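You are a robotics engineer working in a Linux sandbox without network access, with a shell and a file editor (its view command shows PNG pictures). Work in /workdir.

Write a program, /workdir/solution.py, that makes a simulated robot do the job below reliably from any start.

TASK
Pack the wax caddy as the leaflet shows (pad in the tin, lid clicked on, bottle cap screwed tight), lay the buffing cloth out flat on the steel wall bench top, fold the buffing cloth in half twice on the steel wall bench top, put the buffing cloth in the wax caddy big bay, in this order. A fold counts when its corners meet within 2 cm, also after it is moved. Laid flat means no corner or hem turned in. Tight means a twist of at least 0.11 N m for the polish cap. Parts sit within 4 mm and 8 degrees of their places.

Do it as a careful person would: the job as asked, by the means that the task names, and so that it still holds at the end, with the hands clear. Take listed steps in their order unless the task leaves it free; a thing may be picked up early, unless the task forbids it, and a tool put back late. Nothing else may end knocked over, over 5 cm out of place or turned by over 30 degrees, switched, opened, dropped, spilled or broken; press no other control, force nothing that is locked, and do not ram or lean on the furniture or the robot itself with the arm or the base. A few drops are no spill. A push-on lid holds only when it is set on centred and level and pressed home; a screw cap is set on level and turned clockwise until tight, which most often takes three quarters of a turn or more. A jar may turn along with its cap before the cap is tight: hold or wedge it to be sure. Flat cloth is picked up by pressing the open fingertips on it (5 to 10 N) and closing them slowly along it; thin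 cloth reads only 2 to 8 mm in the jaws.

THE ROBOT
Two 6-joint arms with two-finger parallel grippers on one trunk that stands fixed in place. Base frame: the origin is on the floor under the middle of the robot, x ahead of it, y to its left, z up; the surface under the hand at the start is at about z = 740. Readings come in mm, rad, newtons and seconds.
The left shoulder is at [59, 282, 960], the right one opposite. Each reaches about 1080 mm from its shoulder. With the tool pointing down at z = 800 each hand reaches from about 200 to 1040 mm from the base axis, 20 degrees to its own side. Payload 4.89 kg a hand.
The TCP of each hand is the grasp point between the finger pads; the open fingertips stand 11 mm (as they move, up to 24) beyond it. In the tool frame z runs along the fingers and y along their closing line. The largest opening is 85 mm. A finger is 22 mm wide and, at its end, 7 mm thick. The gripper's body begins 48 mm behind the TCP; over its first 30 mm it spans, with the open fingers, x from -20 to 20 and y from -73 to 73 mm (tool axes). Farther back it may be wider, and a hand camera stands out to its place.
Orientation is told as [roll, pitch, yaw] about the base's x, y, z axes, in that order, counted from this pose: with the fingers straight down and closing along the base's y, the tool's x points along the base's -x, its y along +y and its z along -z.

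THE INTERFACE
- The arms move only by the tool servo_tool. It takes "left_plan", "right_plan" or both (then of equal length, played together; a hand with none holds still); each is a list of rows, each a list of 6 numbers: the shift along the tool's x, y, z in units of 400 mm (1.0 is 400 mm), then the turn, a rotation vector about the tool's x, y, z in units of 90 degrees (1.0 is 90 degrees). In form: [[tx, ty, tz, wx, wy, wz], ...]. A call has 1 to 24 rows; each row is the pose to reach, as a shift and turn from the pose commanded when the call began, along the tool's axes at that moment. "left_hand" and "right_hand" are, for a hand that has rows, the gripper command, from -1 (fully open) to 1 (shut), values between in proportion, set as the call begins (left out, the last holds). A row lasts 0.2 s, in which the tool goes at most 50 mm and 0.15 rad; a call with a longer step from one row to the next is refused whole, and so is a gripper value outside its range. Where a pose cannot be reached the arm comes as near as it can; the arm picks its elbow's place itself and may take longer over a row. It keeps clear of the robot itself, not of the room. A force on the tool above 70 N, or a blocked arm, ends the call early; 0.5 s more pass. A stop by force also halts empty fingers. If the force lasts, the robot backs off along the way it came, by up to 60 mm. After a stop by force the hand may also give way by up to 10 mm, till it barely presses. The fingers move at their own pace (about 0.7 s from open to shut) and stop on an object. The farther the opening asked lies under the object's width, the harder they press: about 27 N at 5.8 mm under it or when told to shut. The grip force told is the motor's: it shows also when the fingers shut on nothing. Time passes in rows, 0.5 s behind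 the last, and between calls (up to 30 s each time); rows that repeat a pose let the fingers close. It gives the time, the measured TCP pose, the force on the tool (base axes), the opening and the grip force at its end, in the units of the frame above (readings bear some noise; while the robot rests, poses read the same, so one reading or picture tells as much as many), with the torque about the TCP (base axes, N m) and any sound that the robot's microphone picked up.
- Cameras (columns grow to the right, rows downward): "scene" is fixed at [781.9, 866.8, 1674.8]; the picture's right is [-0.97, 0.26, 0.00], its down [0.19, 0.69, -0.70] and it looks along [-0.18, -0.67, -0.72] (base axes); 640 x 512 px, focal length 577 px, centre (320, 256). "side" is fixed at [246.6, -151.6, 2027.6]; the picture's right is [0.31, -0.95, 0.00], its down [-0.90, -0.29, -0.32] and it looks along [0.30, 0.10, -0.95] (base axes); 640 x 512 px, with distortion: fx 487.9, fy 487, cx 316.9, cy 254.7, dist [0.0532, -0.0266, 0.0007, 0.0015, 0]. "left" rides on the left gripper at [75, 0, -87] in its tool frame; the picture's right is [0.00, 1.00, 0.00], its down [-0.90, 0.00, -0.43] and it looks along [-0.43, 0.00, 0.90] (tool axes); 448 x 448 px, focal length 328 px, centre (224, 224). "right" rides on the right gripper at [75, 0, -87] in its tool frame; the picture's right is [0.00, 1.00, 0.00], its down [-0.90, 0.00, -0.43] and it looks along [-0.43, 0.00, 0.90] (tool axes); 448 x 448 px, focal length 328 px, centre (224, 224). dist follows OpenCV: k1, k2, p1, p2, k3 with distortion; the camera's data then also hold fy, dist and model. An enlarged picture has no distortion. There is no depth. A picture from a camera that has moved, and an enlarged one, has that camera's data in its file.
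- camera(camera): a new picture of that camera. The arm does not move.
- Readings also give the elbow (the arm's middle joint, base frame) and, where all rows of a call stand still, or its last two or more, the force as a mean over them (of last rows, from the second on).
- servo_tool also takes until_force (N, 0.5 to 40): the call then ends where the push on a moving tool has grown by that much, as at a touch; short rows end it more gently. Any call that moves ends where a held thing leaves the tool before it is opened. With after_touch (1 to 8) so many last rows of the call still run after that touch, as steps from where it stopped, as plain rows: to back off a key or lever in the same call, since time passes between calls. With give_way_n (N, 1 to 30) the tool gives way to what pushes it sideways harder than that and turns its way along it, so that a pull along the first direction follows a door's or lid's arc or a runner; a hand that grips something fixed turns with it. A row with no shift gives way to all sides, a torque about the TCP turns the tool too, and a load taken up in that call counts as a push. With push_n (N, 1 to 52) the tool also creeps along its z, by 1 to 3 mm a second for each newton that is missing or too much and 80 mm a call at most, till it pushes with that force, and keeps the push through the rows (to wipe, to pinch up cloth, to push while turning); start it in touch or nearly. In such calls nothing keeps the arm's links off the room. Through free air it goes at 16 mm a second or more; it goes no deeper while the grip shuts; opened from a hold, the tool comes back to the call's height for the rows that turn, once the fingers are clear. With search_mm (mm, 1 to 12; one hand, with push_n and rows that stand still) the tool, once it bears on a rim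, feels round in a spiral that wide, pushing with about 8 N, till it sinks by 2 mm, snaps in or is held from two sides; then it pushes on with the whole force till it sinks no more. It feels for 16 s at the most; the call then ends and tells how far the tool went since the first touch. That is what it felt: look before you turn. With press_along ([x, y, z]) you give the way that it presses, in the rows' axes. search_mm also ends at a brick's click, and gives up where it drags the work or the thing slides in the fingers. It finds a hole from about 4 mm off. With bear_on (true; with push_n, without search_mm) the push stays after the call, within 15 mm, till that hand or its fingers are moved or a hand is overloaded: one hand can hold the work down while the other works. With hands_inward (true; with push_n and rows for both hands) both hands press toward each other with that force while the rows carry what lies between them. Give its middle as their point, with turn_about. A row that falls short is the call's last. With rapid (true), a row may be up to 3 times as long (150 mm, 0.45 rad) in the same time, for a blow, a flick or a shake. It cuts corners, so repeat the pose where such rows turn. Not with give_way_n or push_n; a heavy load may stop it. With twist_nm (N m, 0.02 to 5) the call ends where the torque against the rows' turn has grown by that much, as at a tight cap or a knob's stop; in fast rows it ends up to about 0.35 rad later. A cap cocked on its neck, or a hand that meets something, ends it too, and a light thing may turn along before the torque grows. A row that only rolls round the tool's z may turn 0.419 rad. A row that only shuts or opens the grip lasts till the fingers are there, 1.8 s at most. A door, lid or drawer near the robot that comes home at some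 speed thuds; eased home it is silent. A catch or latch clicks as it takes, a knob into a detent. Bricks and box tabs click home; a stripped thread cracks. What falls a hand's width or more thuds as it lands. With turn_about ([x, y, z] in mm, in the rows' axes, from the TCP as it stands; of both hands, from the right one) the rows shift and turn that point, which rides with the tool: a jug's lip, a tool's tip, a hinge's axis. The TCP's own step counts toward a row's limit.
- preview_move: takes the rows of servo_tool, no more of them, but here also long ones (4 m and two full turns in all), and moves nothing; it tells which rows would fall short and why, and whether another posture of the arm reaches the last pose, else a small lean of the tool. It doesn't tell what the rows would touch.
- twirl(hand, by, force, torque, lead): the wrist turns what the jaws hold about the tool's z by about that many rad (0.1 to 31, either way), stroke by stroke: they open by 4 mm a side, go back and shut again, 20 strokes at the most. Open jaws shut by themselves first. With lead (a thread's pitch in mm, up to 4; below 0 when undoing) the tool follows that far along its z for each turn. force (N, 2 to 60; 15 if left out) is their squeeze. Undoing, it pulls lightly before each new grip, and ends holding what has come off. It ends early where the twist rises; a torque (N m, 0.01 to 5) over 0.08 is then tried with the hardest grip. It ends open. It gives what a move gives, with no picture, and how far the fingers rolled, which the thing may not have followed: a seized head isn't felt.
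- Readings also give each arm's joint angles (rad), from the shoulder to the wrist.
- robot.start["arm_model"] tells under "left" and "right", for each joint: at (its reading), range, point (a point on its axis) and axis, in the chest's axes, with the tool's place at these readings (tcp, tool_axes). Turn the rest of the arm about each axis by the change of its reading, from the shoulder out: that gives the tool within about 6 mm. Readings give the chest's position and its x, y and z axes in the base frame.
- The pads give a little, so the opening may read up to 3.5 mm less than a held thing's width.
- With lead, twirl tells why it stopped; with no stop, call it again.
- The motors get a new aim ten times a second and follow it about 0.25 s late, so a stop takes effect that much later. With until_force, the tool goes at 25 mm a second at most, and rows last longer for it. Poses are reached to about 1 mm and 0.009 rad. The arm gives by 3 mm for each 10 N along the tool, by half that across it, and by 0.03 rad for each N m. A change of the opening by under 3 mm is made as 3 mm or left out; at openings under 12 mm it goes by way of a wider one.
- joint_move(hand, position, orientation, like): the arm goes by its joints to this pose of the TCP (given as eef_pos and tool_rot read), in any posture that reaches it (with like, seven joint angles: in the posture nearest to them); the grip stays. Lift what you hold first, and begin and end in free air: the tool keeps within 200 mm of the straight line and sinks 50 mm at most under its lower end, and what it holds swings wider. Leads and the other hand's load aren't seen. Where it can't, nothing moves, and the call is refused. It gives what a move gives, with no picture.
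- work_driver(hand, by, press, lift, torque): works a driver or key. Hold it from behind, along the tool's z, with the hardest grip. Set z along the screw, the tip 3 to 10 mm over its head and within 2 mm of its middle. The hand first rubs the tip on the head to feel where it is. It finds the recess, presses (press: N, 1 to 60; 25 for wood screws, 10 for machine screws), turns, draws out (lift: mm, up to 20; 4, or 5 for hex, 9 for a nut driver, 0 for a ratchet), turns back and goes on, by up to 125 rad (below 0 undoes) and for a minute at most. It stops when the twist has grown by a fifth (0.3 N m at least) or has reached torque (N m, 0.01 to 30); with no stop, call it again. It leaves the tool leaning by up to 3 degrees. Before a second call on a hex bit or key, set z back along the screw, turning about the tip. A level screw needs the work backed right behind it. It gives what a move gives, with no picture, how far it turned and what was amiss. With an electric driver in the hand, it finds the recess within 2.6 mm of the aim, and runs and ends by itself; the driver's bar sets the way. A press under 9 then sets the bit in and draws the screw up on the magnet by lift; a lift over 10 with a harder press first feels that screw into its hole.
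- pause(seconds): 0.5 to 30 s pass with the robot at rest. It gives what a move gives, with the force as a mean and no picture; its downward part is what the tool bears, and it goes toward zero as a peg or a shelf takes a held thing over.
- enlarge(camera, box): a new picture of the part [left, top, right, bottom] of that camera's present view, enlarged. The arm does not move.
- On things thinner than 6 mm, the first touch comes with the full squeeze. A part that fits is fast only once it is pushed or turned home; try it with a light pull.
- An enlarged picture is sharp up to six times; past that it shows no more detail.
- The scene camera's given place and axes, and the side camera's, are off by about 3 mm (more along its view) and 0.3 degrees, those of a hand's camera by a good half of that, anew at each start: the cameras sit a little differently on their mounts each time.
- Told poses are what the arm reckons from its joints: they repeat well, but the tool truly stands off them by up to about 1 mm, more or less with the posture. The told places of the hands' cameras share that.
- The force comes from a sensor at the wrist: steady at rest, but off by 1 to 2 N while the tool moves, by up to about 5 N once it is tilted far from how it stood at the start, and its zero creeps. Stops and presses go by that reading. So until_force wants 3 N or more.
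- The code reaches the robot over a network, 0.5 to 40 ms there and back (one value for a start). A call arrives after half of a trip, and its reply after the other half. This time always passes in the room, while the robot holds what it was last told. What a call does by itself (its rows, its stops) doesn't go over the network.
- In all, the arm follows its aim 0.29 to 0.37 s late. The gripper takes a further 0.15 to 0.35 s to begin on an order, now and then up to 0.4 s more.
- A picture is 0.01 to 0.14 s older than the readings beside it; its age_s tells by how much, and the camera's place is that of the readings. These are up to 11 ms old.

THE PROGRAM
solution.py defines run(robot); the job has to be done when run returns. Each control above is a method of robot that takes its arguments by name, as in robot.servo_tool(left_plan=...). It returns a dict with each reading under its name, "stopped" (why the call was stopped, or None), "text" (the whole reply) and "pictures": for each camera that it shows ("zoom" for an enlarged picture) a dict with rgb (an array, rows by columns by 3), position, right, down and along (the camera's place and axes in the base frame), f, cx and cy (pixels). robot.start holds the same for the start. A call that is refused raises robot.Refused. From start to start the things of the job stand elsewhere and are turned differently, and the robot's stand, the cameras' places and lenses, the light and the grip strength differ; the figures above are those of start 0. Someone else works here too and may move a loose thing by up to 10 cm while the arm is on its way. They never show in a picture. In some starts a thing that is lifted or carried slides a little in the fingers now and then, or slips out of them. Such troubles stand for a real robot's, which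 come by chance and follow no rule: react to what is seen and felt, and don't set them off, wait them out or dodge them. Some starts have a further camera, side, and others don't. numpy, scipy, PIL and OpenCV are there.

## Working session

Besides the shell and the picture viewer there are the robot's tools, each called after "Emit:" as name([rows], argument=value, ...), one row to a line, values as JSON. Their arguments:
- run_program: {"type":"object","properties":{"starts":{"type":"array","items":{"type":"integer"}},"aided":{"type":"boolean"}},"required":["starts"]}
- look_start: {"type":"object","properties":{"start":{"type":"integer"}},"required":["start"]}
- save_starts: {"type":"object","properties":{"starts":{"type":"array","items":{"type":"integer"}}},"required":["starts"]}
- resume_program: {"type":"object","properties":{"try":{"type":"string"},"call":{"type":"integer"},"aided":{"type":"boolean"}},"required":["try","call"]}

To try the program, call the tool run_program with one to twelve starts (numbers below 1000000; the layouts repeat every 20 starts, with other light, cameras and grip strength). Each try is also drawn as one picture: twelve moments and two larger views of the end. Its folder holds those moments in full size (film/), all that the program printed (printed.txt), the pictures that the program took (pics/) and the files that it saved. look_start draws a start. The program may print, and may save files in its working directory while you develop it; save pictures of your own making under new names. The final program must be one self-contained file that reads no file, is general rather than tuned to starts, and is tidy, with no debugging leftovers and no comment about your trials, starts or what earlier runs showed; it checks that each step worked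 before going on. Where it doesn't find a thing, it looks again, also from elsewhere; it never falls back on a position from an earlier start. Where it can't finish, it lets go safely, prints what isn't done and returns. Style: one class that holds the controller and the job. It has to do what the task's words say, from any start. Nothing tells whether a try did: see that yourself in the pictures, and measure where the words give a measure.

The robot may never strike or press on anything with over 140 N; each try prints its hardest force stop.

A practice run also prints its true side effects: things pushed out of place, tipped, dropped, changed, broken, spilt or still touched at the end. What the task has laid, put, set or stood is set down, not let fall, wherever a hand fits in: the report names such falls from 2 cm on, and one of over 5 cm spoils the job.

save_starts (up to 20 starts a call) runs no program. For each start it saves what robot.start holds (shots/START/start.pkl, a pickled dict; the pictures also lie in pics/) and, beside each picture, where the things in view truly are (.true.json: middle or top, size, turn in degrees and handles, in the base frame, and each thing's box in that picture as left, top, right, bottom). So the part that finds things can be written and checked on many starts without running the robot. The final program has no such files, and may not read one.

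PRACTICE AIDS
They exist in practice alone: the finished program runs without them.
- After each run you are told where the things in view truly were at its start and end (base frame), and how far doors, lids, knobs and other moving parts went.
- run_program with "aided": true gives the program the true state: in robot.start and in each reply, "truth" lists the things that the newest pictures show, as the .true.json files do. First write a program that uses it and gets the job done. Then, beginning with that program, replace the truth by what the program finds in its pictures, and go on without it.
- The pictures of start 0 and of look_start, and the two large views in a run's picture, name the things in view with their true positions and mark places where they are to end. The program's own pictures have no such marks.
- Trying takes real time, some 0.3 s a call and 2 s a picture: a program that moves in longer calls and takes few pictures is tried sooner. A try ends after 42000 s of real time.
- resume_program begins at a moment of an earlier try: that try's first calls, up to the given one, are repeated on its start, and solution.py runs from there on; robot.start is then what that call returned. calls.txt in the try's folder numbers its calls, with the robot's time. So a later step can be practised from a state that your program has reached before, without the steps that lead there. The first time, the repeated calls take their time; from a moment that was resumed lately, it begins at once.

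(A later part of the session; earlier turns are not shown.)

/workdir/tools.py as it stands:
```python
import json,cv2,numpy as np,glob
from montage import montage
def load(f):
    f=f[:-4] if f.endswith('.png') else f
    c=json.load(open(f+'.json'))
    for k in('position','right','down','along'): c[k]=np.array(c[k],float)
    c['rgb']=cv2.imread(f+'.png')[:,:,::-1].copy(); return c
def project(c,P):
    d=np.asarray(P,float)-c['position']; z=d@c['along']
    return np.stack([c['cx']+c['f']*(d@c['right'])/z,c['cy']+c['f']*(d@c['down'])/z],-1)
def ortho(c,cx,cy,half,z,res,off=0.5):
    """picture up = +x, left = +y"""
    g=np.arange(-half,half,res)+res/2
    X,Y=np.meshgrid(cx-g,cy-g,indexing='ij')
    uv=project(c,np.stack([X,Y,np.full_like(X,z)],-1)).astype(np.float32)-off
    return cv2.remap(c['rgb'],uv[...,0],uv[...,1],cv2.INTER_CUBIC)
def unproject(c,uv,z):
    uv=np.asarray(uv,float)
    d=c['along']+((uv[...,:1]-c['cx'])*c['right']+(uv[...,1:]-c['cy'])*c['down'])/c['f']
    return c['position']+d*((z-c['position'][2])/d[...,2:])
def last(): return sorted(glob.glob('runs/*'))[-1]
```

```bash
cd /workdir && cat src/50_outline.py src/dev.py t_corner.py off.py mock.py
```

```text
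    # ----------------------------------------------------------- seeing the cloth

    def trace(self, views, middle, half):
        """The cloth's outline, anticlockwise in steps of 1 mm, and its height, from the shift between views."""
        points = self.grid(middle - half, middle + half, 1.0)
        tints = np.array([self.tint(cv2.GaussianBlur(self.sample(pic, points, TABLE + 1), (0, 0), 0.8), "purple")
                          for pic in views])
        merged = self.mean_seen(tints)
        cells = self.outline(merged > 0.5).astype(float)
        if len(cells) < 200:
            return None, None
        if cv2.contourArea(cells.astype(np.float32), True) < 0:
            cells = cells[::-1]
        cells = ndimage.gaussian_filter1d(cells, 1.2, axis=0, mode="wrap")
        run = np.cumsum(np.linalg.norm(cells - np.roll(cells, 1, 0), axis=1))
        cells = np.stack([np.interp(np.arange(run[-1]), run, column, period=run[-1]) for column in cells.T], -1)
        outward = self.turned(np.roll(cells, -3, 0) - np.roll(cells, 3, 0), -QUARTER)
        outward /= np.linalg.norm(outward, axis=1, keepdims=True) + 1e-6
        cells += 0.5 * outward
        shifts, slants = [], []
        for pic, tint in zip(views, tints):
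            mask = np.zeros(merged.shape, np.uint8)
            cv2.fillPoly(mask, [self.outline(np.where(np.isnan(tint), merged, tint) > 0.5)[:, ::-1].copy()], 1)
            depth = cv2.distanceTransform(mask, cv2.DIST_L2, 5) - cv2.distanceTransform(1 - mask, cv2.DIST_L2, 5)
            shifts.append(ndimage.map_coordinates(cv2.GaussianBlur(depth, (0, 0), 1), cells.T, order=1))
            slants.append(((points[0, 0] + cells - pic["position"][:2]) * outward).sum(1) / (pic["position"][2] - TABLE))
        slants = np.array(slants) - np.mean(slants, 0)
        heights = (np.array(shifts) * slants).sum(0) / ((slants ** 2).sum(0) + 1e-6)
        return points[0, 0] + cells, heights - np.clip(np.percentile(heights, 15), -3, 2)

    def corners(self, border, heights):
        """The points of the outline; doubt is small where it is square, sharp and low, as a free corner is."""
        count = len(border)
        ahead, behind = np.roll(border, -14, 0) - border, border - np.roll(border, 14, 0)
        bend = self.wrap(self.bearing(ahead.T) - self.bearing(behind.T))
        found = []
        for index in np.nonzero((bend == ndimage.maximum_filter1d(bend, 41, mode="wrap")) & (bend > 0.5))[0]:
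            legs = [border[(index + side * np.arange(5, 26)) % count] for side in (1, -1)]
            ways = [self.unit(leg[11:].mean(0) - leg[:10].mean(0)) for leg in legs]
            crooked = max(np.std(leg @ self.turned(way, QUARTER)) for leg, way in zip(legs, ways))
            angle = self.wrap(self.bearing(ways[1]) - self.bearing(ways[0]) - QUARTER)
            inward = self.turned(ways[0], (angle + QUARTER) / 2)
            near, far = (np.clip(heights[(index + np.arange(-span, span + 1)) % count], 0, 20).mean() for span in (12, 40))
            doubt = abs(angle) / 0.35 + near / 3 + far / 8 + crooked / 1.5
            found.append(Corner(border[index] - 1.5 * inward, inward, index, doubt))
            self.feat.append((angle, near, far, crooked, bend[index]))  # dev
        return found


import time, json
TRUE={'tin':'paste wax tin','pad':'applicator pad','lid':'wax tin lid','bottle':'polish bottle','cap':'polish cap','brush':'detail brush'}
class Dev(WaxKitJob):
    def __init__(s, robot):
        super().__init__(robot); s.T0=time.time(); s.f=open('log.txt','a'); s.T={}; s.n=0; s.tag='x'; s.note(robot.start)
        if 'left_eef_pos' not in s.state: s.note(robot.pause(seconds=.5))
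    def note(s,r):
        for t in r.get('truth') or []: s.T[t['name']]=t
        return super().note(r)
    def log(s,*a):
        np.set_printoptions(precision=1,suppress=True,linewidth=250)
        print('[%4.0f %5.1f]'%(time.time()-s.T0,s.state['t']),*a,file=s.f,flush=True)
    def truth(s,name):
        for t in s.state.get('truth') or []:
            if t['name']==TRUE.get(name,name): return t
    def say(s,tag,hands=HANDS):
        st=s.state
        s.log(tag,*[f"| {h[0]} {st[h+'_eef_pos']} F{st[h+'_contact_force']} o{st[h+'_opening']} g{st[h+'_grip_force']}" for h in hands],(st['stopped'] or '')[:70],[l for l in st['text'].split('\n') if 'heard' in l] or '')
    def picture(s,hand,around=None,half=None):
        import inspect
        pic=super().picture(hand,around,half); s.n+=1
        fr=inspect.stack()[1]; 
        for fr in inspect.stack()[1:]:
            if not fr.function.startswith('<'): break
        name='p%03d_%s_%s'%(s.n,fr.function,str(fr.frame.f_locals.get('name','')).replace(' ',''))
        d={k:(v.tolist() if isinstance(v,np.ndarray) else v) for k,v in pic.items() if k not in('rgb','image')}
        d.update(truth=s.state.get('truth'),cloth=s.truth('buffing cloth'),known=s.T,hand=hand,pose=s.pose(hand).tolist(),opening=s.opening(hand),t=s.state['t'],around=None if around is None else [float(v) for v in around])
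        cv2.imwrite(name+'.png',pic['rgb'][:,:,::-1]); json.dump(d,open(name+'.json','w')); return pic
    def true_at(s,name):
        t=s.truth(name.replace('filled ','')); return t and (t['centre'],t['tilt'])
    def in_hand(s,hand,name): return ''
    def corners(s,tag=''):
        c=s.truth('buffing cloth')
        if c is None: s.log(tag,'no cloth truth'); return None
        s.log(tag,[[int(v) for v in p] for p in c['own_corners']],c['lies_open'],c['top_z']); return np.array(c['own_corners'])
from off import *
import pickle,os
rows=[]
for f in sorted(glob.glob('runs/014*/*_4.png')):
    b=f[:-6]; V=[load(f'{b}_{i}') for i in range(5)]; T=[v['cloth'] for v in V if v.get('cloth')]
    if not T or b.split('/')[-1][0]=='f': continue
    T=T[0]; s=job(); s.feat=[]; c,h=s.trace(V,np.array(T['centre'][:2]),270); C=s.corners(c,h); O=np.array(T['own_corners'])
    for k,ft in zip(C,s.feat):
        d=np.linalg.norm(O[:,:2]-k.xy,axis=1); rows.append((d.min(),O[d.argmin(),2],k.doubt,*ft))
    print(b[9:],T['lies_open'],'%.3f'%(cv2.contourArea(c.astype(np.float32))/297**2),' '.join('%.1f%s'%(r[2],'T' if r[0]<6 else 't' if r[0]<12 else '') for r in sorted(rows[-len(C):],key=lambda r:r[2])[:6]))
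R=np.array(rows); np.save('/tmp/corners.npy',R)
for lo,hi in((0,.7),(.7,1.2),(1.2,1.7),(1.7,2.2),(2.2,3),(3,4),(4,6),(6,99)):
    m=(R[:,2]>=lo)&(R[:,2]<hi); print(lo,hi,m.sum(),(R[m,0]<6).sum(),(R[m,0]<12).sum())
"""offline harness"""
import glob,json,sys,numpy as np,cv2,types,time
from tools import load,montage
ns={}; exec(''.join(open(f).read() for f in sorted(glob.glob('/workdir/src/[0-8]*.py'))),ns); globals().update({k:v for k,v in ns.items() if k[0]!='_'})
TRUE={'tin':'paste wax tin','pad':'applicator pad','lid':'wax tin lid','bottle':'polish bottle','cap':'polish cap','brush':'detail brush'}
def job():
    s=WaxKitJob(types.SimpleNamespace(start={})); s.log=s.say=lambda *a,**k:None; return s
np.set_printoptions(precision=2,suppress=True,linewidth=200)

_load=load
def load(f):
    v=_load(f); im=v['rgb'].astype(np.float32)
    if v['f']<328.5 and v['cx']==224: im[262:,:125]=im[262:,325:]=im[425:]=np.nan
    v['image']=im; return v
"""crude offline smoke test: rows are checked and followed, pictures are the start's"""
import pickle,json,sys,runpy,os,numpy as np,copy
from scipy.spatial.transform import Rotation as R
D=np.diag([-1.,1,-1])
class Robot:
    class Refused(Exception): pass
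    def __init__(s,k):
        s.start=pickle.load(open(f'/workdir/shots/{k}/start.pkl','rb')); T={}
        for c in s.start['pictures']:
            for t in json.load(open(f'/workdir/shots/{k}/pics/000_{c}.true.json'))['things']: T[t['name']]=t
        s.start['truth']=list(T.values()); s.st={k:copy.deepcopy(v) for k,v in s.start.items() if k!='pictures'}; s.n=0; s.held={}
    def out(s,**k):
        for t in s.st['truth']:
            if 'lies_open' in t and s.n>90: t['lies_open']=1
        s.n+=1; return {**copy.deepcopy(s.st),'pictures':{},**k}
    def camera(s,camera): return s.out(pictures={camera:s.start['pictures'][camera]})
    def enlarge(s,camera,box): return s.out(pictures={'zoom':s.start['pictures'][camera]})
    def width(s,h):
        for t in s.st['truth']:
            if 'tilt' in t and np.linalg.norm(np.array(t['centre'][:2])-s.st[h+'_eef_pos'][:2])<8 and s.st[h+'_eef_pos'][2]<830: s.held[h]=t; return t['size'][0]
        return 2.
    def pause(s,seconds): s.st['t']+=seconds; return s.out()
    def servo_tool(s,**k):
        n=0
        for h in('left','right'):
            rows=k.get(h+'_plan')
            if h+'_hand' in k: assert rows and -1<=k[h+'_hand']<=1; s.st[h+'_opening']=max(s.width(h),(1-k[h+'_hand'])*42.5)
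            if not rows: continue
            n=len(rows); assert 1<=n<=24
            p0=np.array(s.st[h+'_eef_pos']); R0=R.from_euler('xyz',s.st[h+'_tool_rot']).as_matrix()@D; prev=np.zeros(6); m=3 if k.get('rapid') else 1
            for r in np.array(rows):
                a=(R.from_rotvec(prev[3:]*np.pi/2).inv()*R.from_rotvec(r[3:]*np.pi/2)).magnitude()
                assert np.linalg.norm(r[:3]-prev[:3])*400<=50*m,('step',r,prev)
                assert a<=.15*m or (a<=.419 and not np.any(r[:5])),('turn',a); prev=r
            s.st[h+'_eef_pos']=[round(float(v),1) for v in p0+R0@r[:3]*400]
            if h in s.held and s.st[h+'_opening']>s.held[h]['size'][0]+1: del s.held[h]
            if h in s.held: s.held[h]['centre'][:2]=s.st[h+'_eef_pos'][:2]
            s.st[h+'_tool_rot']=R.from_matrix(R0@R.from_rotvec(r[3:]*np.pi/2).as_matrix()@D).as_euler('xyz').tolist()
            ray=np.array(s.st[h+'_eef_pos'][:2])-[60,420 if h=='left' else -420]; sd=1 if h=='left' else -1
            s.st[h+'_joint angles'][0]=-sd*(np.arctan2(ray[1],ray[0])+sd*np.arcsin(min(1,134/np.linalg.norm(ray))))
        s.st['t']+=n*.2+.5; return s.out()
os.makedirs('/tmp/mock',exist_ok=True); os.chdir('/tmp/mock'); os.system('rm -f log.txt')
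r=Robot(int(sys.argv[1]) if len(sys.argv)>1 else 0); runpy.run_path('/workdir/solution.py')['run'](r); print('mock ok',r.n,'calls',round(r.st['t']),'s')
```

```bash
cd /workdir && cat exps/v2.py; echo -------; cat exps/fold2_carry.py; echo ------; cat exps/head2.py
```

```text
def cloth_points(s,pic):
    im=cv2.GaussianBlur(pic['rgb'],(3,3),0).astype(int); m=(im[...,2]-im[...,1]>18)&(im[...,0]-im[...,1]>4)&(im[...,2]>1.25*im[...,1])&(im[...,0]>1.12*im[...,1])
    n,lab,st,_=cv2.connectedComponentsWithStats(m.astype(np.uint8)); m=lab==1+np.argmax(st[1:,4])
    v,u=np.nonzero(m); return s.unproject(pic,np.c_[u,v],742)
def eye(s,xy,dx,dy,H):
    p=np.array([0,0,0,-np.arctan2(dy,H),.235+np.arctan2(dx,H),0]); p[:3]=np.array([xy[0]+dx,xy[1]+dy,740+H])-s.axes(p)@[75,0,-87]; return p
def shot(s,hand,name,xy,half):
    R=s.axes(s.pose(hand)); cam=dict(position=s.pose(hand)[:3]+R@[75,0,-87],right=R@[0,1,0],down=R@[-.902,0,-.431],along=R@[-.431,0,.902],f=328,cx=224,cy=224)
    c=s.project(cam,[*xy,740]); r=min(223,half*328/np.linalg.norm(cam['position']-[*xy,740])); c=np.clip(c,r,448-r)
    pic=s.picture(hand,[c[0]-r,c[1]-r,c[0]+r,c[1]+r]); s.keep(name,pic); return pic
def look(s,name,xy,hand='left',multi=True,half=230):
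    other='right' if hand=='left' else 'left'
    s.fly({hand:[s.raised(hand,900),eye(s,xy,0,0,520)],other:[s.raised(other,900),s.at([450,380*SIDE[other]],1000,0)]},{hand:85})
    P=cloth_points(s,shot(s,hand,name+'_0',xy,half+60)); c=(P.min(0)+P.max(0))/2
    if multi:
        for i,(dx,dy) in enumerate([(-190,0),(0,-190),(190,0),(0,190)]):
            s.fly({hand:[eye(s,c,dx,dy,410)]}); shot(s,hand,f'{name}_{i+1}',c,half)
    return P,s.corners(name)
def held(s,hands): return all(s.opening(h)>.7 for h in hands)
def touch(s,spots,g,n=7):
    s.fly({h:[s.at(xy,max(900,min(s.pose(h)[2],950)),yaw),s.at(xy,820,yaw)] for h,(xy,yaw) in spots.items()},{h:g for h in spots})
    s.follow({h:[s.at(xy,744+s.tip(g),yaw)] for h,(xy,yaw) in spots.items()},step=25)
    s.stand({h:g for h in spots},rows=3,push_n=n)
def pinch(s,spots,g):
    touch(s,spots,g); s.log('spots',{h:(xy.round(),round(float(np.degrees(y)))) for h,(xy,y) in spots.items()},g)
    s.stand({h:0 for h in spots},rows=2,push_n=7); s.say('shut')
    if held(s,spots): return True
    s.stand({h:g for h in spots},rows=2,push_n=4); s.follow({h:[s.raised(h,830)] for h in spots},step=25); return False
def rot(v,a): return np.array([[np.cos(a),-np.sin(a)],[np.sin(a),np.cos(a)]])@v
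def ang(v): return np.arctan2(v[1],v[0])
def tilted(s,tipxy,tipz,yaw,towards,tilt):
    """fingertips at the point, fingers leaning so that they point towards this horizontal direction"""
    R=Rotation.from_rotvec(np.array([towards[1],-towards[0],0])*tilt)*Rotation.from_euler('z',yaw)
    e=R.as_euler('xyz'); e[2]=yaw+s.wrap(e[2]-yaw)
    return np.array([*(np.array([*tipxy,tipz])-R.apply([0,0,-24.3])),*e])
def exposure(s,P,C):
    out=[]
    for c in C:
        d=np.linalg.norm(P-c[:2],axis=1); dens=max(1,(np.linalg.norm(P-P.mean(0),axis=1)<20).sum())
        f=(d<20).sum()/dens; b=s.unit(P[d<35].mean(0)-c[:2]) if (d<35).any() else np.array([1.,0])
        out.append((abs(f-.25)+max(0,c[2]-742)/60,b))
    return out
def order(a,b):
    k=lambda l,r:np.sum((l-ARM_BASE['left'])**2)+np.sum((r-ARM_BASE['right'])**2)
    return k(a,b)<k(b,a)
def spread(s,P,C,kind,yc):
    E=exposure(s,P,C); far=lambda i:max(0,120-np.linalg.norm(C[i,:2]-C[(i+1)%4,:2]))/50
    i=min(range(4),key=lambda i:E[i][0]+E[(i+1)%4][0]+far(i)); j=(i+1)%4
    if not order(C[i,:2],C[j,:2]): i,j=j,i
    s.log('expo',[round(float(e[0]),2) for e in E],'pair',i,j,kind)
    a,b=C[i,:2],C[j,:2]; u=s.unit(a-b); n=np.array([u[1],-u[0]]); sg=1 if n@(E[i][1]+E[j][1])>0 else -1
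    g=36; A,B=(16,30) if kind[0]=='P' else (30,12)
    spots={}
    for h,k in (('left',i),('right',j)):
        bis=E[k][1]; inward=rot(bis,-SIDE[h]*sg*np.pi/4); body=rot(bis,SIDE[h]*sg*np.pi/4)
        turn=ang(u)-np.pi/2; turn+=s.wrap(ang(body*sg)-turn)
        spots[h]=(C[k,:2]+inward*A+body*B,turn-(SIDE[h]*np.pi/2 if kind[0]=='P' else 0))
    if not pinch(s,spots,g): return None
    yaw={h:-SIDE[h]*np.pi/2 if kind[0]=='P' else 0 for h in HANDS}
    mid=(spots['left'][0]+spots['right'][0])/2; d=max(135,np.linalg.norm(spots['left'][0]-spots['right'][0])*.95); t0=s.wrap(ang(u)-np.pi/2)
    x0=s.bench[0]+60 if sg>0 else s.bench[0]-360
    def both(x,z,d,tilt=0): return {h:tilted(s,[x,yc+SIDE[h]*d/2],z,yaw[h],[-sg,0],tilt) for h in HANDS}
    up=[{h:s.at(mid+(np.array([s.bench[0]-150,yc])-mid)*f+rot([0,SIDE[h]*d/2],t0*(1-f)),z,yaw[h]+(spots[h][1]-yaw[h])*(1-f)) for h in HANDS} for f,z in ((0,860),(0,1060),(.33,1090),(.67,1090),(1,1090))]
    s.follow({h:[w[h] for w in up] for h in HANDS},step=40); s.say('lifted')
    if held(s,HANDS):
        s.follow({h:[p] for h,p in both(s.bench[0]-150,1066,300).items()},step=5,until_force=3); s.say('taut')
    d=np.linalg.norm(s.pose('left')[:2]-s.pose('right')[:2]); s.log('width',d); d-=8
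    t=.45 if kind=='Pt' else 0
    way=[both(x0,1066,d),both(x0,990,d),both(x0-sg*280,790,d,t),both(x0-sg*340,770,d,t),both(x0-sg*340,748 if t else 741,d,t)]
    s.follow({h:[w[h] for w in way] for h in HANDS},step=35); s.say('laid')
    if kind=='Pt':
        s.follow({h:[p] for h,p in both(x0-sg*352,756,d,t).items()},grips={h:30 for h in HANDS},step=4)
    else:
        s.stand({h:g+4 for h in HANDS},rows=3,push_n=5); s.say('open')
        sh={h:np.array([0,SIDE[h]*(g/2+5),0,0,0,0]) if kind=='Q' else np.array([-sg*(g/2+5),SIDE[h]*4,0,0,0,0]) for h in HANDS}
        s.follow({h:[s.pose(h)+sh[h]] for h in HANDS},step=6,push_n=5); s.say('spread')
    s.follow({h:[s.raised(h,830)] for h in HANDS},step=25)
    return np.array([x0-sg*210,yc]),sg
def haul(s,P,C,sg):
    """press on the trailing corners and drag back"""
    ends={h:P[np.argmax(P@[sg,SIDE[h]])] for h in HANDS}
    touch(s,{h:(ends[h]-np.array([sg,SIDE[h]])*20,0) for h in HANDS},10,5); s.say('on')
    s.follow({h:[s.pose(h)+[sg*110,SIDE[h]*3,0,0,0,0]] for h in HANDS},step=12,push_n=5); s.say('hauled')
    s.follow({h:[s.raised(h,830)] for h in HANDS},step=25)
def fold(s,a,b,g,inset,length,centre,turn,lead,tilt):
    """a, b: ends of the fold line; turn: where the line ends up (0 = along y); lead: +-1 drag direction"""
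    if turn==0 and a[1]<b[1] or turn!=0 and a[0]<b[0]: a,b=b,a
    u=s.unit(a-b); t0=ang(u)-np.pi/2; base={h:-SIDE[h]*np.pi/2 for h in HANDS}
    if turn: base={h:np.pi/2 for h in HANDS}
    spots={'left':(a-u*inset,t0+base['left']),'right':(b+u*inset,t0+base['right'])}
    if not pinch(s,spots,g): return False
    d=np.linalg.norm(a-b)-2*inset+1; mid=(a+b)/2; L=length/2-g/2; fw=rot([lead,0],turn)
    def both(c,z,t,tl=0): return {h:tilted(s,c+rot([0,SIDE[h]*d/2],t),z,t+base[h],-fw,tl) for h in HANDS}
    end=centre+fw*(length/4-g/2); st=end-fw*(L+30)
    way=[both(mid,740+L+25,t0),both(st,740+L+25,turn),both(st+fw*25,740+L-5,turn),both(end-fw*30,740+L*.35,turn,tilt),both(end,750 if tilt else 745,turn,tilt)]
    s.follow({h:[w[h] for w in way] for h in HANDS},step=25); s.say('folded')
    s.stand({h:24 for h in HANDS})
    s.follow({h:[s.pose(h)+[*(fw*12),25,0,0,0],s.pose(h)+[*(fw*12),80,0,0,0]] for h in HANDS},step=20); return True
def run(robot):
    s=Dev(robot); s.sweep(); k=s.layout; yc=s.bench[1]+70
    kind=['Q','Pt','P'][k%3]; first=(k//3)%2; tilt=[0,.4][k%2]; s.log('variant',k,kind,first,tilt)
    c=np.array(s.T['buffing cloth']['centre'][:2])
    for attempt in range(3):
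        P,C=look(s,f'a{attempt}',c,multi=attempt==0)
        if first==0:
            apex=P[np.argmax(P@s.unit([-.5,-.87]))]; b=s.unit(P[np.linalg.norm(P-apex,axis=1)<40].mean(0)-apex)
        else: apex=C[3,:2]; b=exposure(s,P,C)[3][1]
        yaw=s.wrap(ang(b)-np.pi/2,np.pi)
        if pinch(s,{'left':(apex+b*(36+8*attempt),yaw)},36): break
    if first==0:
        goal=np.array([s.bench[0]-270,yc-110]); s.move('left',s.raised('left',785),s.at(goal,785,yaw),s.at(goal,770,yaw),step=35); c=goal+[110,110]
    else:
        goal=np.array([s.bench[0]-330,yc-100]); fw=s.unit([-1,-.6]); y2=yaw+s.wrap(ang(-fw)-ang(b))
        s.move('left',s.raised('left',1130),s.at(goal-fw*420,1130,y2),s.at(goal-fw*400,1080,y2),s.at(goal-fw*50,790,y2),s.at(goal,770,y2),step=40); c=goal-fw*170
    s.say('brought'); s.stand({'left':46}); s.move('left',s.raised('left',830),step=25)
    P,C=look(s,'b',c)
    for it in range(4):
        r=spread(s,P,C,kind,yc)
        if r is None: P,C=look(s,f'c{it}m',P.mean(0),multi=False); continue
        P,C=look(s,f'c{it}',r[0])
        if s.truth('buffing cloth')['lies_open']>.72:
            haul(s,P,C,r[1]); P,C=look(s,f'd{it}',r[0]+[r[1]*110,0])
        if s.truth('buffing cloth')['lies_open']>.94: break
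    else: return
    M=[(C[i,:2]+C[(i+1)%4,:2])/2 for i in range(4)]; i=0 if abs(M[0][0]-M[2][0])>abs(M[1][0]-M[3][0]) else 1
    c=np.array([s.bench[0]-150,yc])
    if not fold(s,M[i],M[i+2],36,12,290,c,-np.pi/2,1,tilt): return
    P,C=look(s,'f1',c)
    x=(P[:,0].min()+P[:,0].max())/2; S=P[abs(P[:,0]-x)<15,1]
    if not fold(s,np.array([x,S.max()]),np.array([x,S.min()]),40,10,290,c,0,-1,tilt): return
    P,C=look(s,'f2',c,'right',half=140)
    y=(P[:,1].min()+P[:,1].max())/2; x=P[abs(P[:,1]-y)<15,0].min(); g,B=[(44,32),(50,14)][(k//2)%2]
    if not pinch(s,{'right':(np.array([x+B,y]),np.pi/2)},g): return
    bay=s.bench+[11,-335]; w=np.pi/2; end=bay+[-72+B,0]
    s.move('right',s.raised('right',930),s.at(end+[125,0],930,w),s.at(end+[115,0],880,w),s.at(end+[25,0],805,w),s.at(end,778,w),step=25); s.say('in bay')
    s.stand({'right':g}); s.move('right',s.raised('right',850),step=20)
    look(s,'f3',bay,'right',half=150)
-------
def cloth_points(s,pic):
    im=cv2.GaussianBlur(pic['rgb'],(3,3),0).astype(int); m=(im[...,2]-im[...,1]>18)&(im[...,0]-im[...,1]>4)&(im[...,2]>1.25*im[...,1])&(im[...,0]>1.12*im[...,1])
    n,lab,st,_=cv2.connectedComponentsWithStats(m.astype(np.uint8)); m=lab==1+np.argmax(st[1:,4])
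    v,u=np.nonzero(m); return s.unproject(pic,np.c_[u,v],742)
def eye(s,xy,dx,dy,H):
    p=np.array([0,0,0,-np.arctan2(dy,H),.235+np.arctan2(dx,H),0]); p[:3]=np.array([xy[0]+dx,xy[1]+dy,740+H])-s.axes(p)@[75,0,-87]; return p
def shot(s,hand,name,xy,half):
    R=s.axes(s.pose(hand)); cam=dict(position=s.pose(hand)[:3]+R@[75,0,-87],right=R@[0,1,0],down=R@[-.902,0,-.431],along=R@[-.431,0,.902],f=328,cx=224,cy=224)
    c=s.project(cam,[*xy,740]); r=min(223,half*328/np.linalg.norm(cam['position']-[*xy,740])); c=np.clip(c,r,448-r)
    pic=s.picture(hand,[c[0]-r,c[1]-r,c[0]+r,c[1]+r]); s.keep(name,pic); return pic
def look(s,name,xy,hand='left',multi=True,half=230):
    other='right' if hand=='left' else 'left'
    s.fly({hand:[s.raised(hand,900),eye(s,xy,0,0,520)],other:[s.raised(other,900),s.at([450,380*SIDE[other]],1000,0)]},{hand:85})
    P=cloth_points(s,shot(s,hand,name+'_0',xy,half+60)); c=(P.min(0)+P.max(0))/2
    if multi:
        for i,(dx,dy) in enumerate([(-190,0),(0,-190),(190,0),(0,190)]):
            s.fly({hand:[eye(s,c,dx,dy,410)]}); shot(s,hand,f'{name}_{i+1}',c,half)
    return P,s.corners(name)
def held(s,hands): return all(s.opening(h)>.7 for h in hands)
def touch(s,spots,g,n=7):
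    s.fly({h:[s.at(xy,max(900,min(s.pose(h)[2],950)),yaw),s.at(xy,820,yaw)] for h,(xy,yaw) in spots.items()},{h:g for h in spots})
    s.follow({h:[s.at(xy,744+s.tip(g),yaw)] for h,(xy,yaw) in spots.items()},step=25)
    s.stand({h:g for h in spots},rows=3,push_n=n)
def pinch(s,spots,g):
    touch(s,spots,g); s.log('spots',{h:(xy.round(),round(float(np.degrees(y)))) for h,(xy,y) in spots.items()},g)
    s.stand({h:0 for h in spots},rows=2,push_n=7); s.say('shut')
    if held(s,spots): return True
    s.stand({h:g for h in spots},rows=2,push_n=4); s.follow({h:[s.raised(h,830)] for h in spots},step=25); return False
def rot(v,a): return np.array([[np.cos(a),-np.sin(a)],[np.sin(a),np.cos(a)]])@v
def ang(v): return np.arctan2(v[1],v[0])
def tilted(s,tipxy,tipz,yaw,towards,tilt):
    """fingertips at the point, fingers leaning so that they point towards this horizontal direction"""
    R=Rotation.from_rotvec(np.array([towards[1],-towards[0],0])*tilt)*Rotation.from_euler('z',yaw)
    e=R.as_euler('xyz'); e[2]=yaw+s.wrap(e[2]-yaw)
    return np.array([*(np.array([*tipxy,tipz])-R.apply([0,0,-24.3])),*e])
def exposure(s,P,C):
    out=[]
    for c in C:
        d=np.linalg.norm(P-c[:2],axis=1); dens=max(1,(np.linalg.norm(P-P.mean(0),axis=1)<20).sum())
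        f=(d<20).sum()/dens; b=s.unit(P[d<35].mean(0)-c[:2]) if (d<35).any() else np.array([1.,0])
        out.append((abs(f-.25)+max(0,c[2]-742)/60,b))
    return out
def order(a,b):
    k=lambda l,r:np.sum((l-ARM_BASE['left'])**2)+np.sum((r-ARM_BASE['right'])**2)
    return k(a,b)<k(b,a)
def spread(s,P,C,kind,yc):
    E=exposure(s,P,C); far=lambda i:max(0,120-np.linalg.norm(C[i,:2]-C[(i+1)%4,:2]))/50
    i=min(range(4),key=lambda i:E[i][0]+E[(i+1)%4][0]+far(i)); j=(i+1)%4
    if not order(C[i,:2],C[j,:2]): i,j=j,i
    s.log('expo',[round(float(e[0]),2) for e in E],'pair',i,j,kind)
    a,b=C[i,:2],C[j,:2]; u=s.unit(a-b); n=np.array([u[1],-u[0]]); sg=1 if n@(E[i][1]+E[j][1])>0 else -1
    g=36; A,B=(16,30) if kind[0]=='P' else (30,12)
    spots={}
    for h,k in (('left',i),('right',j)):
        bis=E[k][1]; inward=rot(bis,-SIDE[h]*sg*np.pi/4); body=rot(bis,SIDE[h]*sg*np.pi/4)
        turn=ang(u)-np.pi/2; turn+=s.wrap(ang(body*sg)-turn)
        spots[h]=(C[k,:2]+inward*A+body*B,turn-(SIDE[h]*np.pi/2 if kind[0]=='P' else 0))
    if not pinch(s,spots,g): return None
    yaw={h:-SIDE[h]*np.pi/2 if kind[0]=='P' else 0 for h in HANDS}
    mid=(spots['left'][0]+spots['right'][0])/2; d=max(135,np.linalg.norm(spots['left'][0]-spots['right'][0])*.95); t0=s.wrap(ang(u)-np.pi/2)
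    x0=s.bench[0]+60 if sg>0 else s.bench[0]-360
    def both(x,z,d,tilt=0): return {h:tilted(s,[x,yc+SIDE[h]*d/2],z,yaw[h],[-sg,0],tilt) for h in HANDS}
    up=[{h:s.at(mid+(np.array([s.bench[0]-150,yc])-mid)*f+rot([0,SIDE[h]*d/2],t0*(1-f)),z,yaw[h]+(spots[h][1]-yaw[h])*(1-f)) for h in HANDS} for f,z in ((0,860),(0,1060),(.33,1090),(.67,1090),(1,1090))]
    s.follow({h:[w[h] for w in up] for h in HANDS},step=40); s.say('lifted')
    if held(s,HANDS):
        s.follow({h:[p] for h,p in both(s.bench[0]-150,1066,300).items()},step=5,until_force=3); s.say('taut')
    d=np.linalg.norm(s.pose('left')[:2]-s.pose('right')[:2]); s.log('width',d); d-=8
    t=.45 if kind=='Pt' else 0
    way=[both(x0,1066,d),both(x0,990,d),both(x0-sg*280,790,d,t),both(x0-sg*340,770,d,t),both(x0-sg*340,748 if t else 741,d,t)]
    s.follow({h:[w[h] for w in way] for h in HANDS},step=35); s.say('laid')
    if kind=='Pt':
        s.follow({h:[p] for h,p in both(x0-sg*352,756,d,t).items()},grips={h:30 for h in HANDS},step=4)
    else:
        s.stand({h:g+4 for h in HANDS},rows=3,push_n=5); s.say('open')
        sh={h:np.array([0,SIDE[h]*(g/2+5),0,0,0,0]) if kind=='Q' else np.array([-sg*(g/2+5),SIDE[h]*4,0,0,0,0]) for h in HANDS}
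        s.follow({h:[s.pose(h)+sh[h]] for h in HANDS},step=6,push_n=5); s.say('spread')
    s.follow({h:[s.raised(h,830)] for h in HANDS},step=25)
    return np.array([x0-sg*210,yc]),sg
def haul(s,P,C,sg):
    """press on the trailing corners and drag back"""
    ends={h:P[np.argmax(P@[sg,SIDE[h]])] for h in HANDS}
    touch(s,{h:(ends[h]-np.array([sg,SIDE[h]])*20,0) for h in HANDS},10,5); s.say('on')
    s.follow({h:[s.pose(h)+[sg*110,SIDE[h]*3,0,0,0,0]] for h in HANDS},step=12,push_n=5); s.say('hauled')
    s.follow({h:[s.raised(h,830)] for h in HANDS},step=25)
def spreadof(C): return round(float(max(np.linalg.norm(a-b) for a in C for b in C)))
def run(robot):
    s=Dev(robot); s.picture('left'); C=s.corners('f1'); c=C[:,:2].mean(0); g=54
    a,b=c,c-[0,150]
    spots={'left':(a-[0,16],-np.pi/2),'right':(b+[0,8],np.pi/2)}; mid=(spots['left'][0]+spots['right'][0])/2; d=127
    pinch(s,spots,g); s.picture('scene'); s.corners('pinched')
    L=150-g/2; fw=np.array([-1.,0]); tilt=.4
    def both(c,z,tl=0): return {h:tilted(s,c+[0,SIDE[h]*d/2],z,-SIDE[h]*np.pi/2,-fw,tl) for h in HANDS}
    end=mid+fw*(95-g/2); st=end-fw*(L+110)
    way=[both(mid,740+L+25),both(st,740+L+25),both(st+fw*25,740+L-5),both(st+fw*130,740+L*.4,tilt),both(end-fw*25,765,tilt),both(end,750,tilt)]
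    s.follow({h:[w[h] for w in way] for h in HANDS},step=25); s.say('folded')
    s.stand({h:24 for h in HANDS})
    s.follow({h:[s.pose(h)+[*(fw*12),25,0,0,0],s.pose(h)+[*(fw*12),80,0,0,0]] for h in HANDS},step=20)
    P,C=look(s,'f2',mid,'right',half=140,multi=False); s.log('spread',spreadof(C))
    y=(P[:,1].min()+P[:,1].max())/2; x=P[abs(P[:,1]-y)<15,0].min(); g,B=50,14
    if not pinch(s,{'right':(np.array([x+B,y]),-np.pi/2)},g): return
    s.picture('scene'); s.corners('pinched')
    bay=np.array([641,-430]); end=bay+[0,-50]; fw=np.array([0,-1.]); L=115
    T=lambda q,z,tl=0:tilted(s,q,z,0,-fw,tl)
    s.move('right',s.raised('right',920),T(end-fw*230,896),step=25); s.picture('scene'); s.corners('hang')
    s.move('right',T(end-fw*180,870),T(end-fw*60,805,.3),T(end-fw*15,775,.3),T(end,757,.3),step=25); s.say('in bay'); s.picture('scene'); s.corners('in')
    s.stand({'right':26}); s.move('right',s.pose('right')+[*(fw*10),25,0,0,0],s.pose('right')+[*(fw*10),90,0,0,0],step=20)
    P,C=look(s,'f3',bay,'right',half=150,multi=False); s.log('spread',spreadof(C))
------
def cloth_points(s,pic):
    im=cv2.GaussianBlur(pic['rgb'],(3,3),0).astype(int); m=(im[...,2]-im[...,1]>18)&(im[...,0]-im[...,1]>4)&(im[...,2]>1.25*im[...,1])&(im[...,0]>1.12*im[...,1])
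    n,lab,st,_=cv2.connectedComponentsWithStats(m.astype(np.uint8)); m=lab==1+np.argmax(st[1:,4])
    v,u=np.nonzero(m); return s.unproject(pic,np.c_[u,v],742)
def eye(s,xy,dx,dy,H):
    p=np.array([0,0,0,-np.arctan2(dy,H),.235+np.arctan2(dx,H),0]); p[:3]=np.array([xy[0]+dx,xy[1]+dy,740+H])-s.axes(p)@[75,0,-87]; return p
def shot(s,hand,name,xy,half):
    R=s.axes(s.pose(hand)); cam=dict(position=s.pose(hand)[:3]+R@[75,0,-87],right=R@[0,1,0],down=R@[-.902,0,-.431],along=R@[-.431,0,.902],f=328,cx=224,cy=224)
    c=s.project(cam,[*xy,740]); r=min(223,half*328/np.linalg.norm(cam['position']-[*xy,740])); c=np.clip(c,r,448-r)
    pic=s.picture(hand,[c[0]-r,c[1]-r,c[0]+r,c[1]+r]); s.keep(name,pic); return pic
def look(s,name,xy,hand='left',multi=True,half=230):
    other='right' if hand=='left' else 'left'
    s.fly({hand:[s.raised(hand,900),eye(s,xy,0,0,520)],other:[s.raised(other,900),s.at([450,380*SIDE[other]],1000,0)]},{hand:85})
    P=cloth_points(s,shot(s,hand,name+'_0',xy,half+60)); c=(P.min(0)+P.max(0))/2
    if multi:
        for i,(dx,dy) in enumerate([(-190,0),(0,-190),(190,0),(0,190)]):
            s.fly({hand:[eye(s,c,dx,dy,410)]}); shot(s,hand,f'{name}_{i+1}',c,half)
    return P,s.corners(name)
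def held(s,hands): return all(s.opening(h)>.7 for h in hands)
def touch(s,spots,g,n=7):
    s.fly({h:[s.at(xy,max(900,min(s.pose(h)[2],950)),yaw),s.at(xy,820,yaw)] for h,(xy,yaw) in spots.items()},{h:g for h in spots})
    s.follow({h:[s.at(xy,744+s.tip(g),yaw)] for h,(xy,yaw) in spots.items()},step=25)
    s.stand({h:g for h in spots},rows=3,push_n=n)
def pinch(s,spots,g):
    touch(s,spots,g); s.log('spots',{h:(xy.round(),round(float(np.degrees(y)))) for h,(xy,y) in spots.items()},g)
    s.stand({h:0 for h in spots},rows=2,push_n=7); s.say('shut')
    if held(s,spots): return True
    s.stand({h:g for h in spots},rows=2,push_n=4); s.follow({h:[s.raised(h,830)] for h in spots},step=25); return False
def rot(v,a): return np.array([[np.cos(a),-np.sin(a)],[np.sin(a),np.cos(a)]])@v
def ang(v): return np.arctan2(v[1],v[0])
def tilted(s,tipxy,tipz,yaw,towards,tilt):
    """fingertips at the point, fingers leaning so that they point towards this horizontal direction"""
    R=Rotation.from_rotvec(np.array([towards[1],-towards[0],0])*tilt)*Rotation.from_euler('z',yaw)
    e=R.as_euler('xyz'); e[2]=yaw+s.wrap(e[2]-yaw)
    return np.array([*(np.array([*tipxy,tipz])-R.apply([0,0,-24.3])),*e])
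def exposure(s,P,C):
    out=[]
    for c in C:
        d=np.linalg.norm(P-c[:2],axis=1); dens=max(1,(np.linalg.norm(P-P.mean(0),axis=1)<20).sum())
        f=(d<20).sum()/dens; b=s.unit(P[d<35].mean(0)-c[:2]) if (d<35).any() else np.array([1.,0])
        out.append((abs(f-.25)+max(0,c[2]-742)/60,b))
    return out
def order(a,b):
    k=lambda l,r:np.sum((l-ARM_BASE['left'])**2)+np.sum((r-ARM_BASE['right'])**2)
    return k(a,b)<k(b,a)
def spread(s,P,C,kind,yc):
    E=exposure(s,P,C); far=lambda i:max(0,120-np.linalg.norm(C[i,:2]-C[(i+1)%4,:2]))/50
    i=min(range(4),key=lambda i:E[i][0]+E[(i+1)%4][0]+far(i)); j=(i+1)%4
    if not order(C[i,:2],C[j,:2]): i,j=j,i
    s.log('expo',[round(float(e[0]),2) for e in E],'pair',i,j,kind)
    a,b=C[i,:2],C[j,:2]; u=s.unit(a-b); n=np.array([u[1],-u[0]]); sg=1 if n@(E[i][1]+E[j][1])>0 else -1
    g=36; A,B=(16,30) if kind[0]=='P' else (30,12)
    spots={}
    for h,k in (('left',i),('right',j)):
        bis=E[k][1]; inward=rot(bis,-SIDE[h]*sg*np.pi/4); body=rot(bis,SIDE[h]*sg*np.pi/4)
        turn=ang(u)-np.pi/2; turn+=s.wrap(ang(body*sg)-turn)
        spots[h]=(C[k,:2]+inward*A+body*B,turn-(SIDE[h]*np.pi/2 if kind[0]=='P' else 0))
    if not pinch(s,spots,g): return None
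    yaw={h:-SIDE[h]*np.pi/2 if kind[0]=='P' else 0 for h in HANDS}
    mid=(spots['left'][0]+spots['right'][0])/2; d=max(135,np.linalg.norm(spots['left'][0]-spots['right'][0])*.95); t0=s.wrap(ang(u)-np.pi/2)
    x0=s.bench[0]+60 if sg>0 else s.bench[0]-360
    def both(x,z,d,tilt=0): return {h:tilted(s,[x,yc+SIDE[h]*d/2],z,yaw[h],[-sg,0],tilt) for h in HANDS}
    up=[{h:s.at(mid+(np.array([s.bench[0]-150,yc])-mid)*f+rot([0,SIDE[h]*d/2],t0*(1-f)),z,yaw[h]+(spots[h][1]-yaw[h])*(1-f)) for h in HANDS} for f,z in ((0,860),(0,1060),(.33,1090),(.67,1090),(1,1090))]
    s.follow({h:[w[h] for w in up] for h in HANDS},step=40); s.say('lifted')
    if held(s,HANDS):
        s.follow({h:[p] for h,p in both(s.bench[0]-150,1066,300).items()},step=5,until_force=3); s.say('taut')
    d=np.linalg.norm(s.pose('left')[:2]-s.pose('right')[:2]); s.log('width',d); d-=8
    t=.45 if kind=='Pt' else 0
    way=[both(x0,1066,d),both(x0,990,d),both(x0-sg*280,790,d,t),both(x0-sg*340,770,d,t),both(x0-sg*340,748 if t else 741,d,t)]
    s.follow({h:[w[h] for w in way] for h in HANDS},step=35); s.say('laid')
    if kind=='Pt':
        s.follow({h:[p] for h,p in both(x0-sg*352,756,d,t).items()},grips={h:30 for h in HANDS},step=4)
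    else:
        s.stand({h:g+4 for h in HANDS},rows=3,push_n=5); s.say('open')
        sh={h:np.array([0,SIDE[h]*(g/2+5),0,0,0,0]) if kind=='Q' else np.array([-sg*(g/2+5),SIDE[h]*4,0,0,0,0]) for h in HANDS}
        s.follow({h:[s.pose(h)+sh[h]] for h in HANDS},step=6,push_n=5); s.say('spread')
    s.follow({h:[s.raised(h,830)] for h in HANDS},step=25)
    return np.array([x0-sg*210,yc]),sg
def haul(s,P,C,sg):
    """press on the trailing corners and drag back"""
    ends={h:P[np.argmax(P@[sg,SIDE[h]])] for h in HANDS}
    touch(s,{h:(ends[h]-np.array([sg,SIDE[h]])*20,0) for h in HANDS},10,5); s.say('on')
    s.follow({h:[s.pose(h)+[sg*110,SIDE[h]*3,0,0,0,0]] for h in HANDS},step=12,push_n=5); s.say('hauled')
    s.follow({h:[s.raised(h,830)] for h in HANDS},step=25)
```

```bash
cd /workdir && time python3 t_corner.py 2>&1 | cut -c1-110; ls runs
```

```text
start0/a0 0.3 0.306 0.5T 4.3 5.1 8.1t 9.1 10.1
start0/b 0.4 0.385 0.3T 0.7T 2.6 5.6 9.3
start0/c0 0.79 0.789 0.8T 1.1T 2.4 5.8 6.6
start0/c2 0.97 0.982 0.9T 1.1T 1.5T 9.7t
start0/d0 0.84 0.837 0.4T 0.7T 1.3 5.0 7.0
start0/d2 0.99 0.996 0.9T 1.0T 1.3T 6.3t
start1/a0 0.31 0.305 0.2T 5.0 7.6t 7.6 8.5 9.7t
start1/b 0.44 0.425 0.4T 0.6T 3.6 6.1 10.1
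start1/c1 0.57 0.568 1.1T 1.4T 7.2t 7.9
start1/c2 0.94 0.924 0.8T 1.3T 1.4T 2.0T
start1/d2 0.99 0.984 0.8T 1.4T 1.8T 2.1T
start10/a0 0.31 0.316 0.3T 5.8 6.1 10.2 10.8
start10/b 0.46 0.459 1.2T 1.6 4.2 6.9T 6.9 7.4
start17/a0 0.31 0.308 0.1T 5.8 6.1T 10.7 11.1
start17/b 0.77 0.767 0.8T 0.9T 1.5T 5.3 6.6 7.4
start17/c0 0.98 0.982 0.8T 1.0T 1.5T 2.3T
start17/d0 0.99 0.994 1.0T 1.5T 2.1T 2.4T
start2/a0 0.3 0.291 0.8T 3.9 6.7 7.2t 9.3 10.0
start2/b 0.45 0.426 0.9T 2.5 2.7T 5.5 8.7
start2/c0 0.94 0.926 1.4T 1.5T 1.6T 2.2T 3.9
start2/d0 0.98 0.976 1.4T 1.6T 2.0T 2.4T 6.6
start3/a0 0.32 0.319 0.3T 5.8T 6.6 10.0 10.5 11.7
start3/b 0.73 0.744 0.7T 0.9T 6.2 6.9 7.0 7.2
start3/c0 0.41 0.409 0.6T 0.9T 1.0T 2.2 2.7 3.3T
start3/c1 0.47 0.465 2.2T 3.8T 4.2t 5.6 6.7t
start3/c2 0.95 0.954 1.1T 5.5 5.6T 5.6 6.6
start3/d2 0.97 0.973 1.0T 4.0 4.4T 4.6 4.8T
start4/a0 0.33 0.323 0.5T 4.6 5.4 6.1T 11.0
start4/b 0.43 0.424 0.3T 3.5T 6.1 7.0 10.1
start4/c0 0.35 0.343 0.3T 3.8 4.5 6.4 6.6 6.8
start4/c1 0.38 0.377 0.6T 1.3T 2.2T 2.4T 4.0 5.3
start4/c2 0.89 0.899 0.6T 0.7T 1.2T 2.6T 6.8 7.4
start4/d2 0.95 0.959 0.5T 0.8T 0.9T 2.9T 13.2 13.3
start5/a0 0.31 0.306 1.6T 6.2 7.2T 8.8 10.4 11.4
start5/b 0.35 0.337 1.7T 2.6 4.1T 4.5 7.0 7.3
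start5/c0 0.45 0.432 0.6T 1.4 4.9 6.0 6.7 8.0t
start6/a0 0.31 0.311 0.9T 5.2 7.8 8.0 8.3 10.7t
start6/b 0.33 0.324 0.4T 1.4 2.6T 4.8 6.7T 7.1
start8/a0 0.31 0.301 0.4T 3.7 6.2T 10.5
start8/b 0.41 0.399 0.5T 2.2 4.3 5.1T 9.8
start8/c0 0.69 0.681 0.4T 0.4T 1.0T 6.6t 7.6
start8/c1 0.95 0.938 0.4T 0.7T 1.2T 1.8T
start8/d1 1.0 0.993 0.4T 0.6T 1.1T 1.2T
start9/a0 0.3 0.301 0.3T 5.7 6.6 7.3 8.1T 10.5
start9/b 0.54 0.532 0.3T 0.7T 1.3T 4.8 6.7 8.1
start9/c0 1.0 0.985 0.8T 1.2T 1.4T 2.3T
start9/d0 1.0 0.993 0.9T 0.9T 0.9T 2.0T
0 0.7 32 32 32
0.7 1.2 33 33 33
1.2 1.7 25 21 21
1.7 2.2 10 9 9
2.2 3 17 11 11
3 4 8 3 3
4 6 36 6 7
6 99 91 7 18
002_start0
003_start0
004_start0
005_start0
006_start0
007_start0
008_start0
009_start0
010_start0
011_start0
012_start14
012_start17
012_start18
012_start6
013_start0
013_start1
013_start10
013_start13
013_start14
013_start2
013_start3
013_start4
013_start5
013_start6
013_start8
013_start9
014_start0
014_start1
014_start10
014_start13
014_start17
014_start2
014_start3
014_start4
014_start5
014_start6
014_start8
014_start9
015_start9
016_start9
017_start9
018_start20
018_start22
018_start25
018_start27
018_start29
018_start31
018_start32
018_start33
018_start34
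018_start35
018_start38
018_start39
real	0m9.268s
user	0m8.657s
sys	0m1.521s
```

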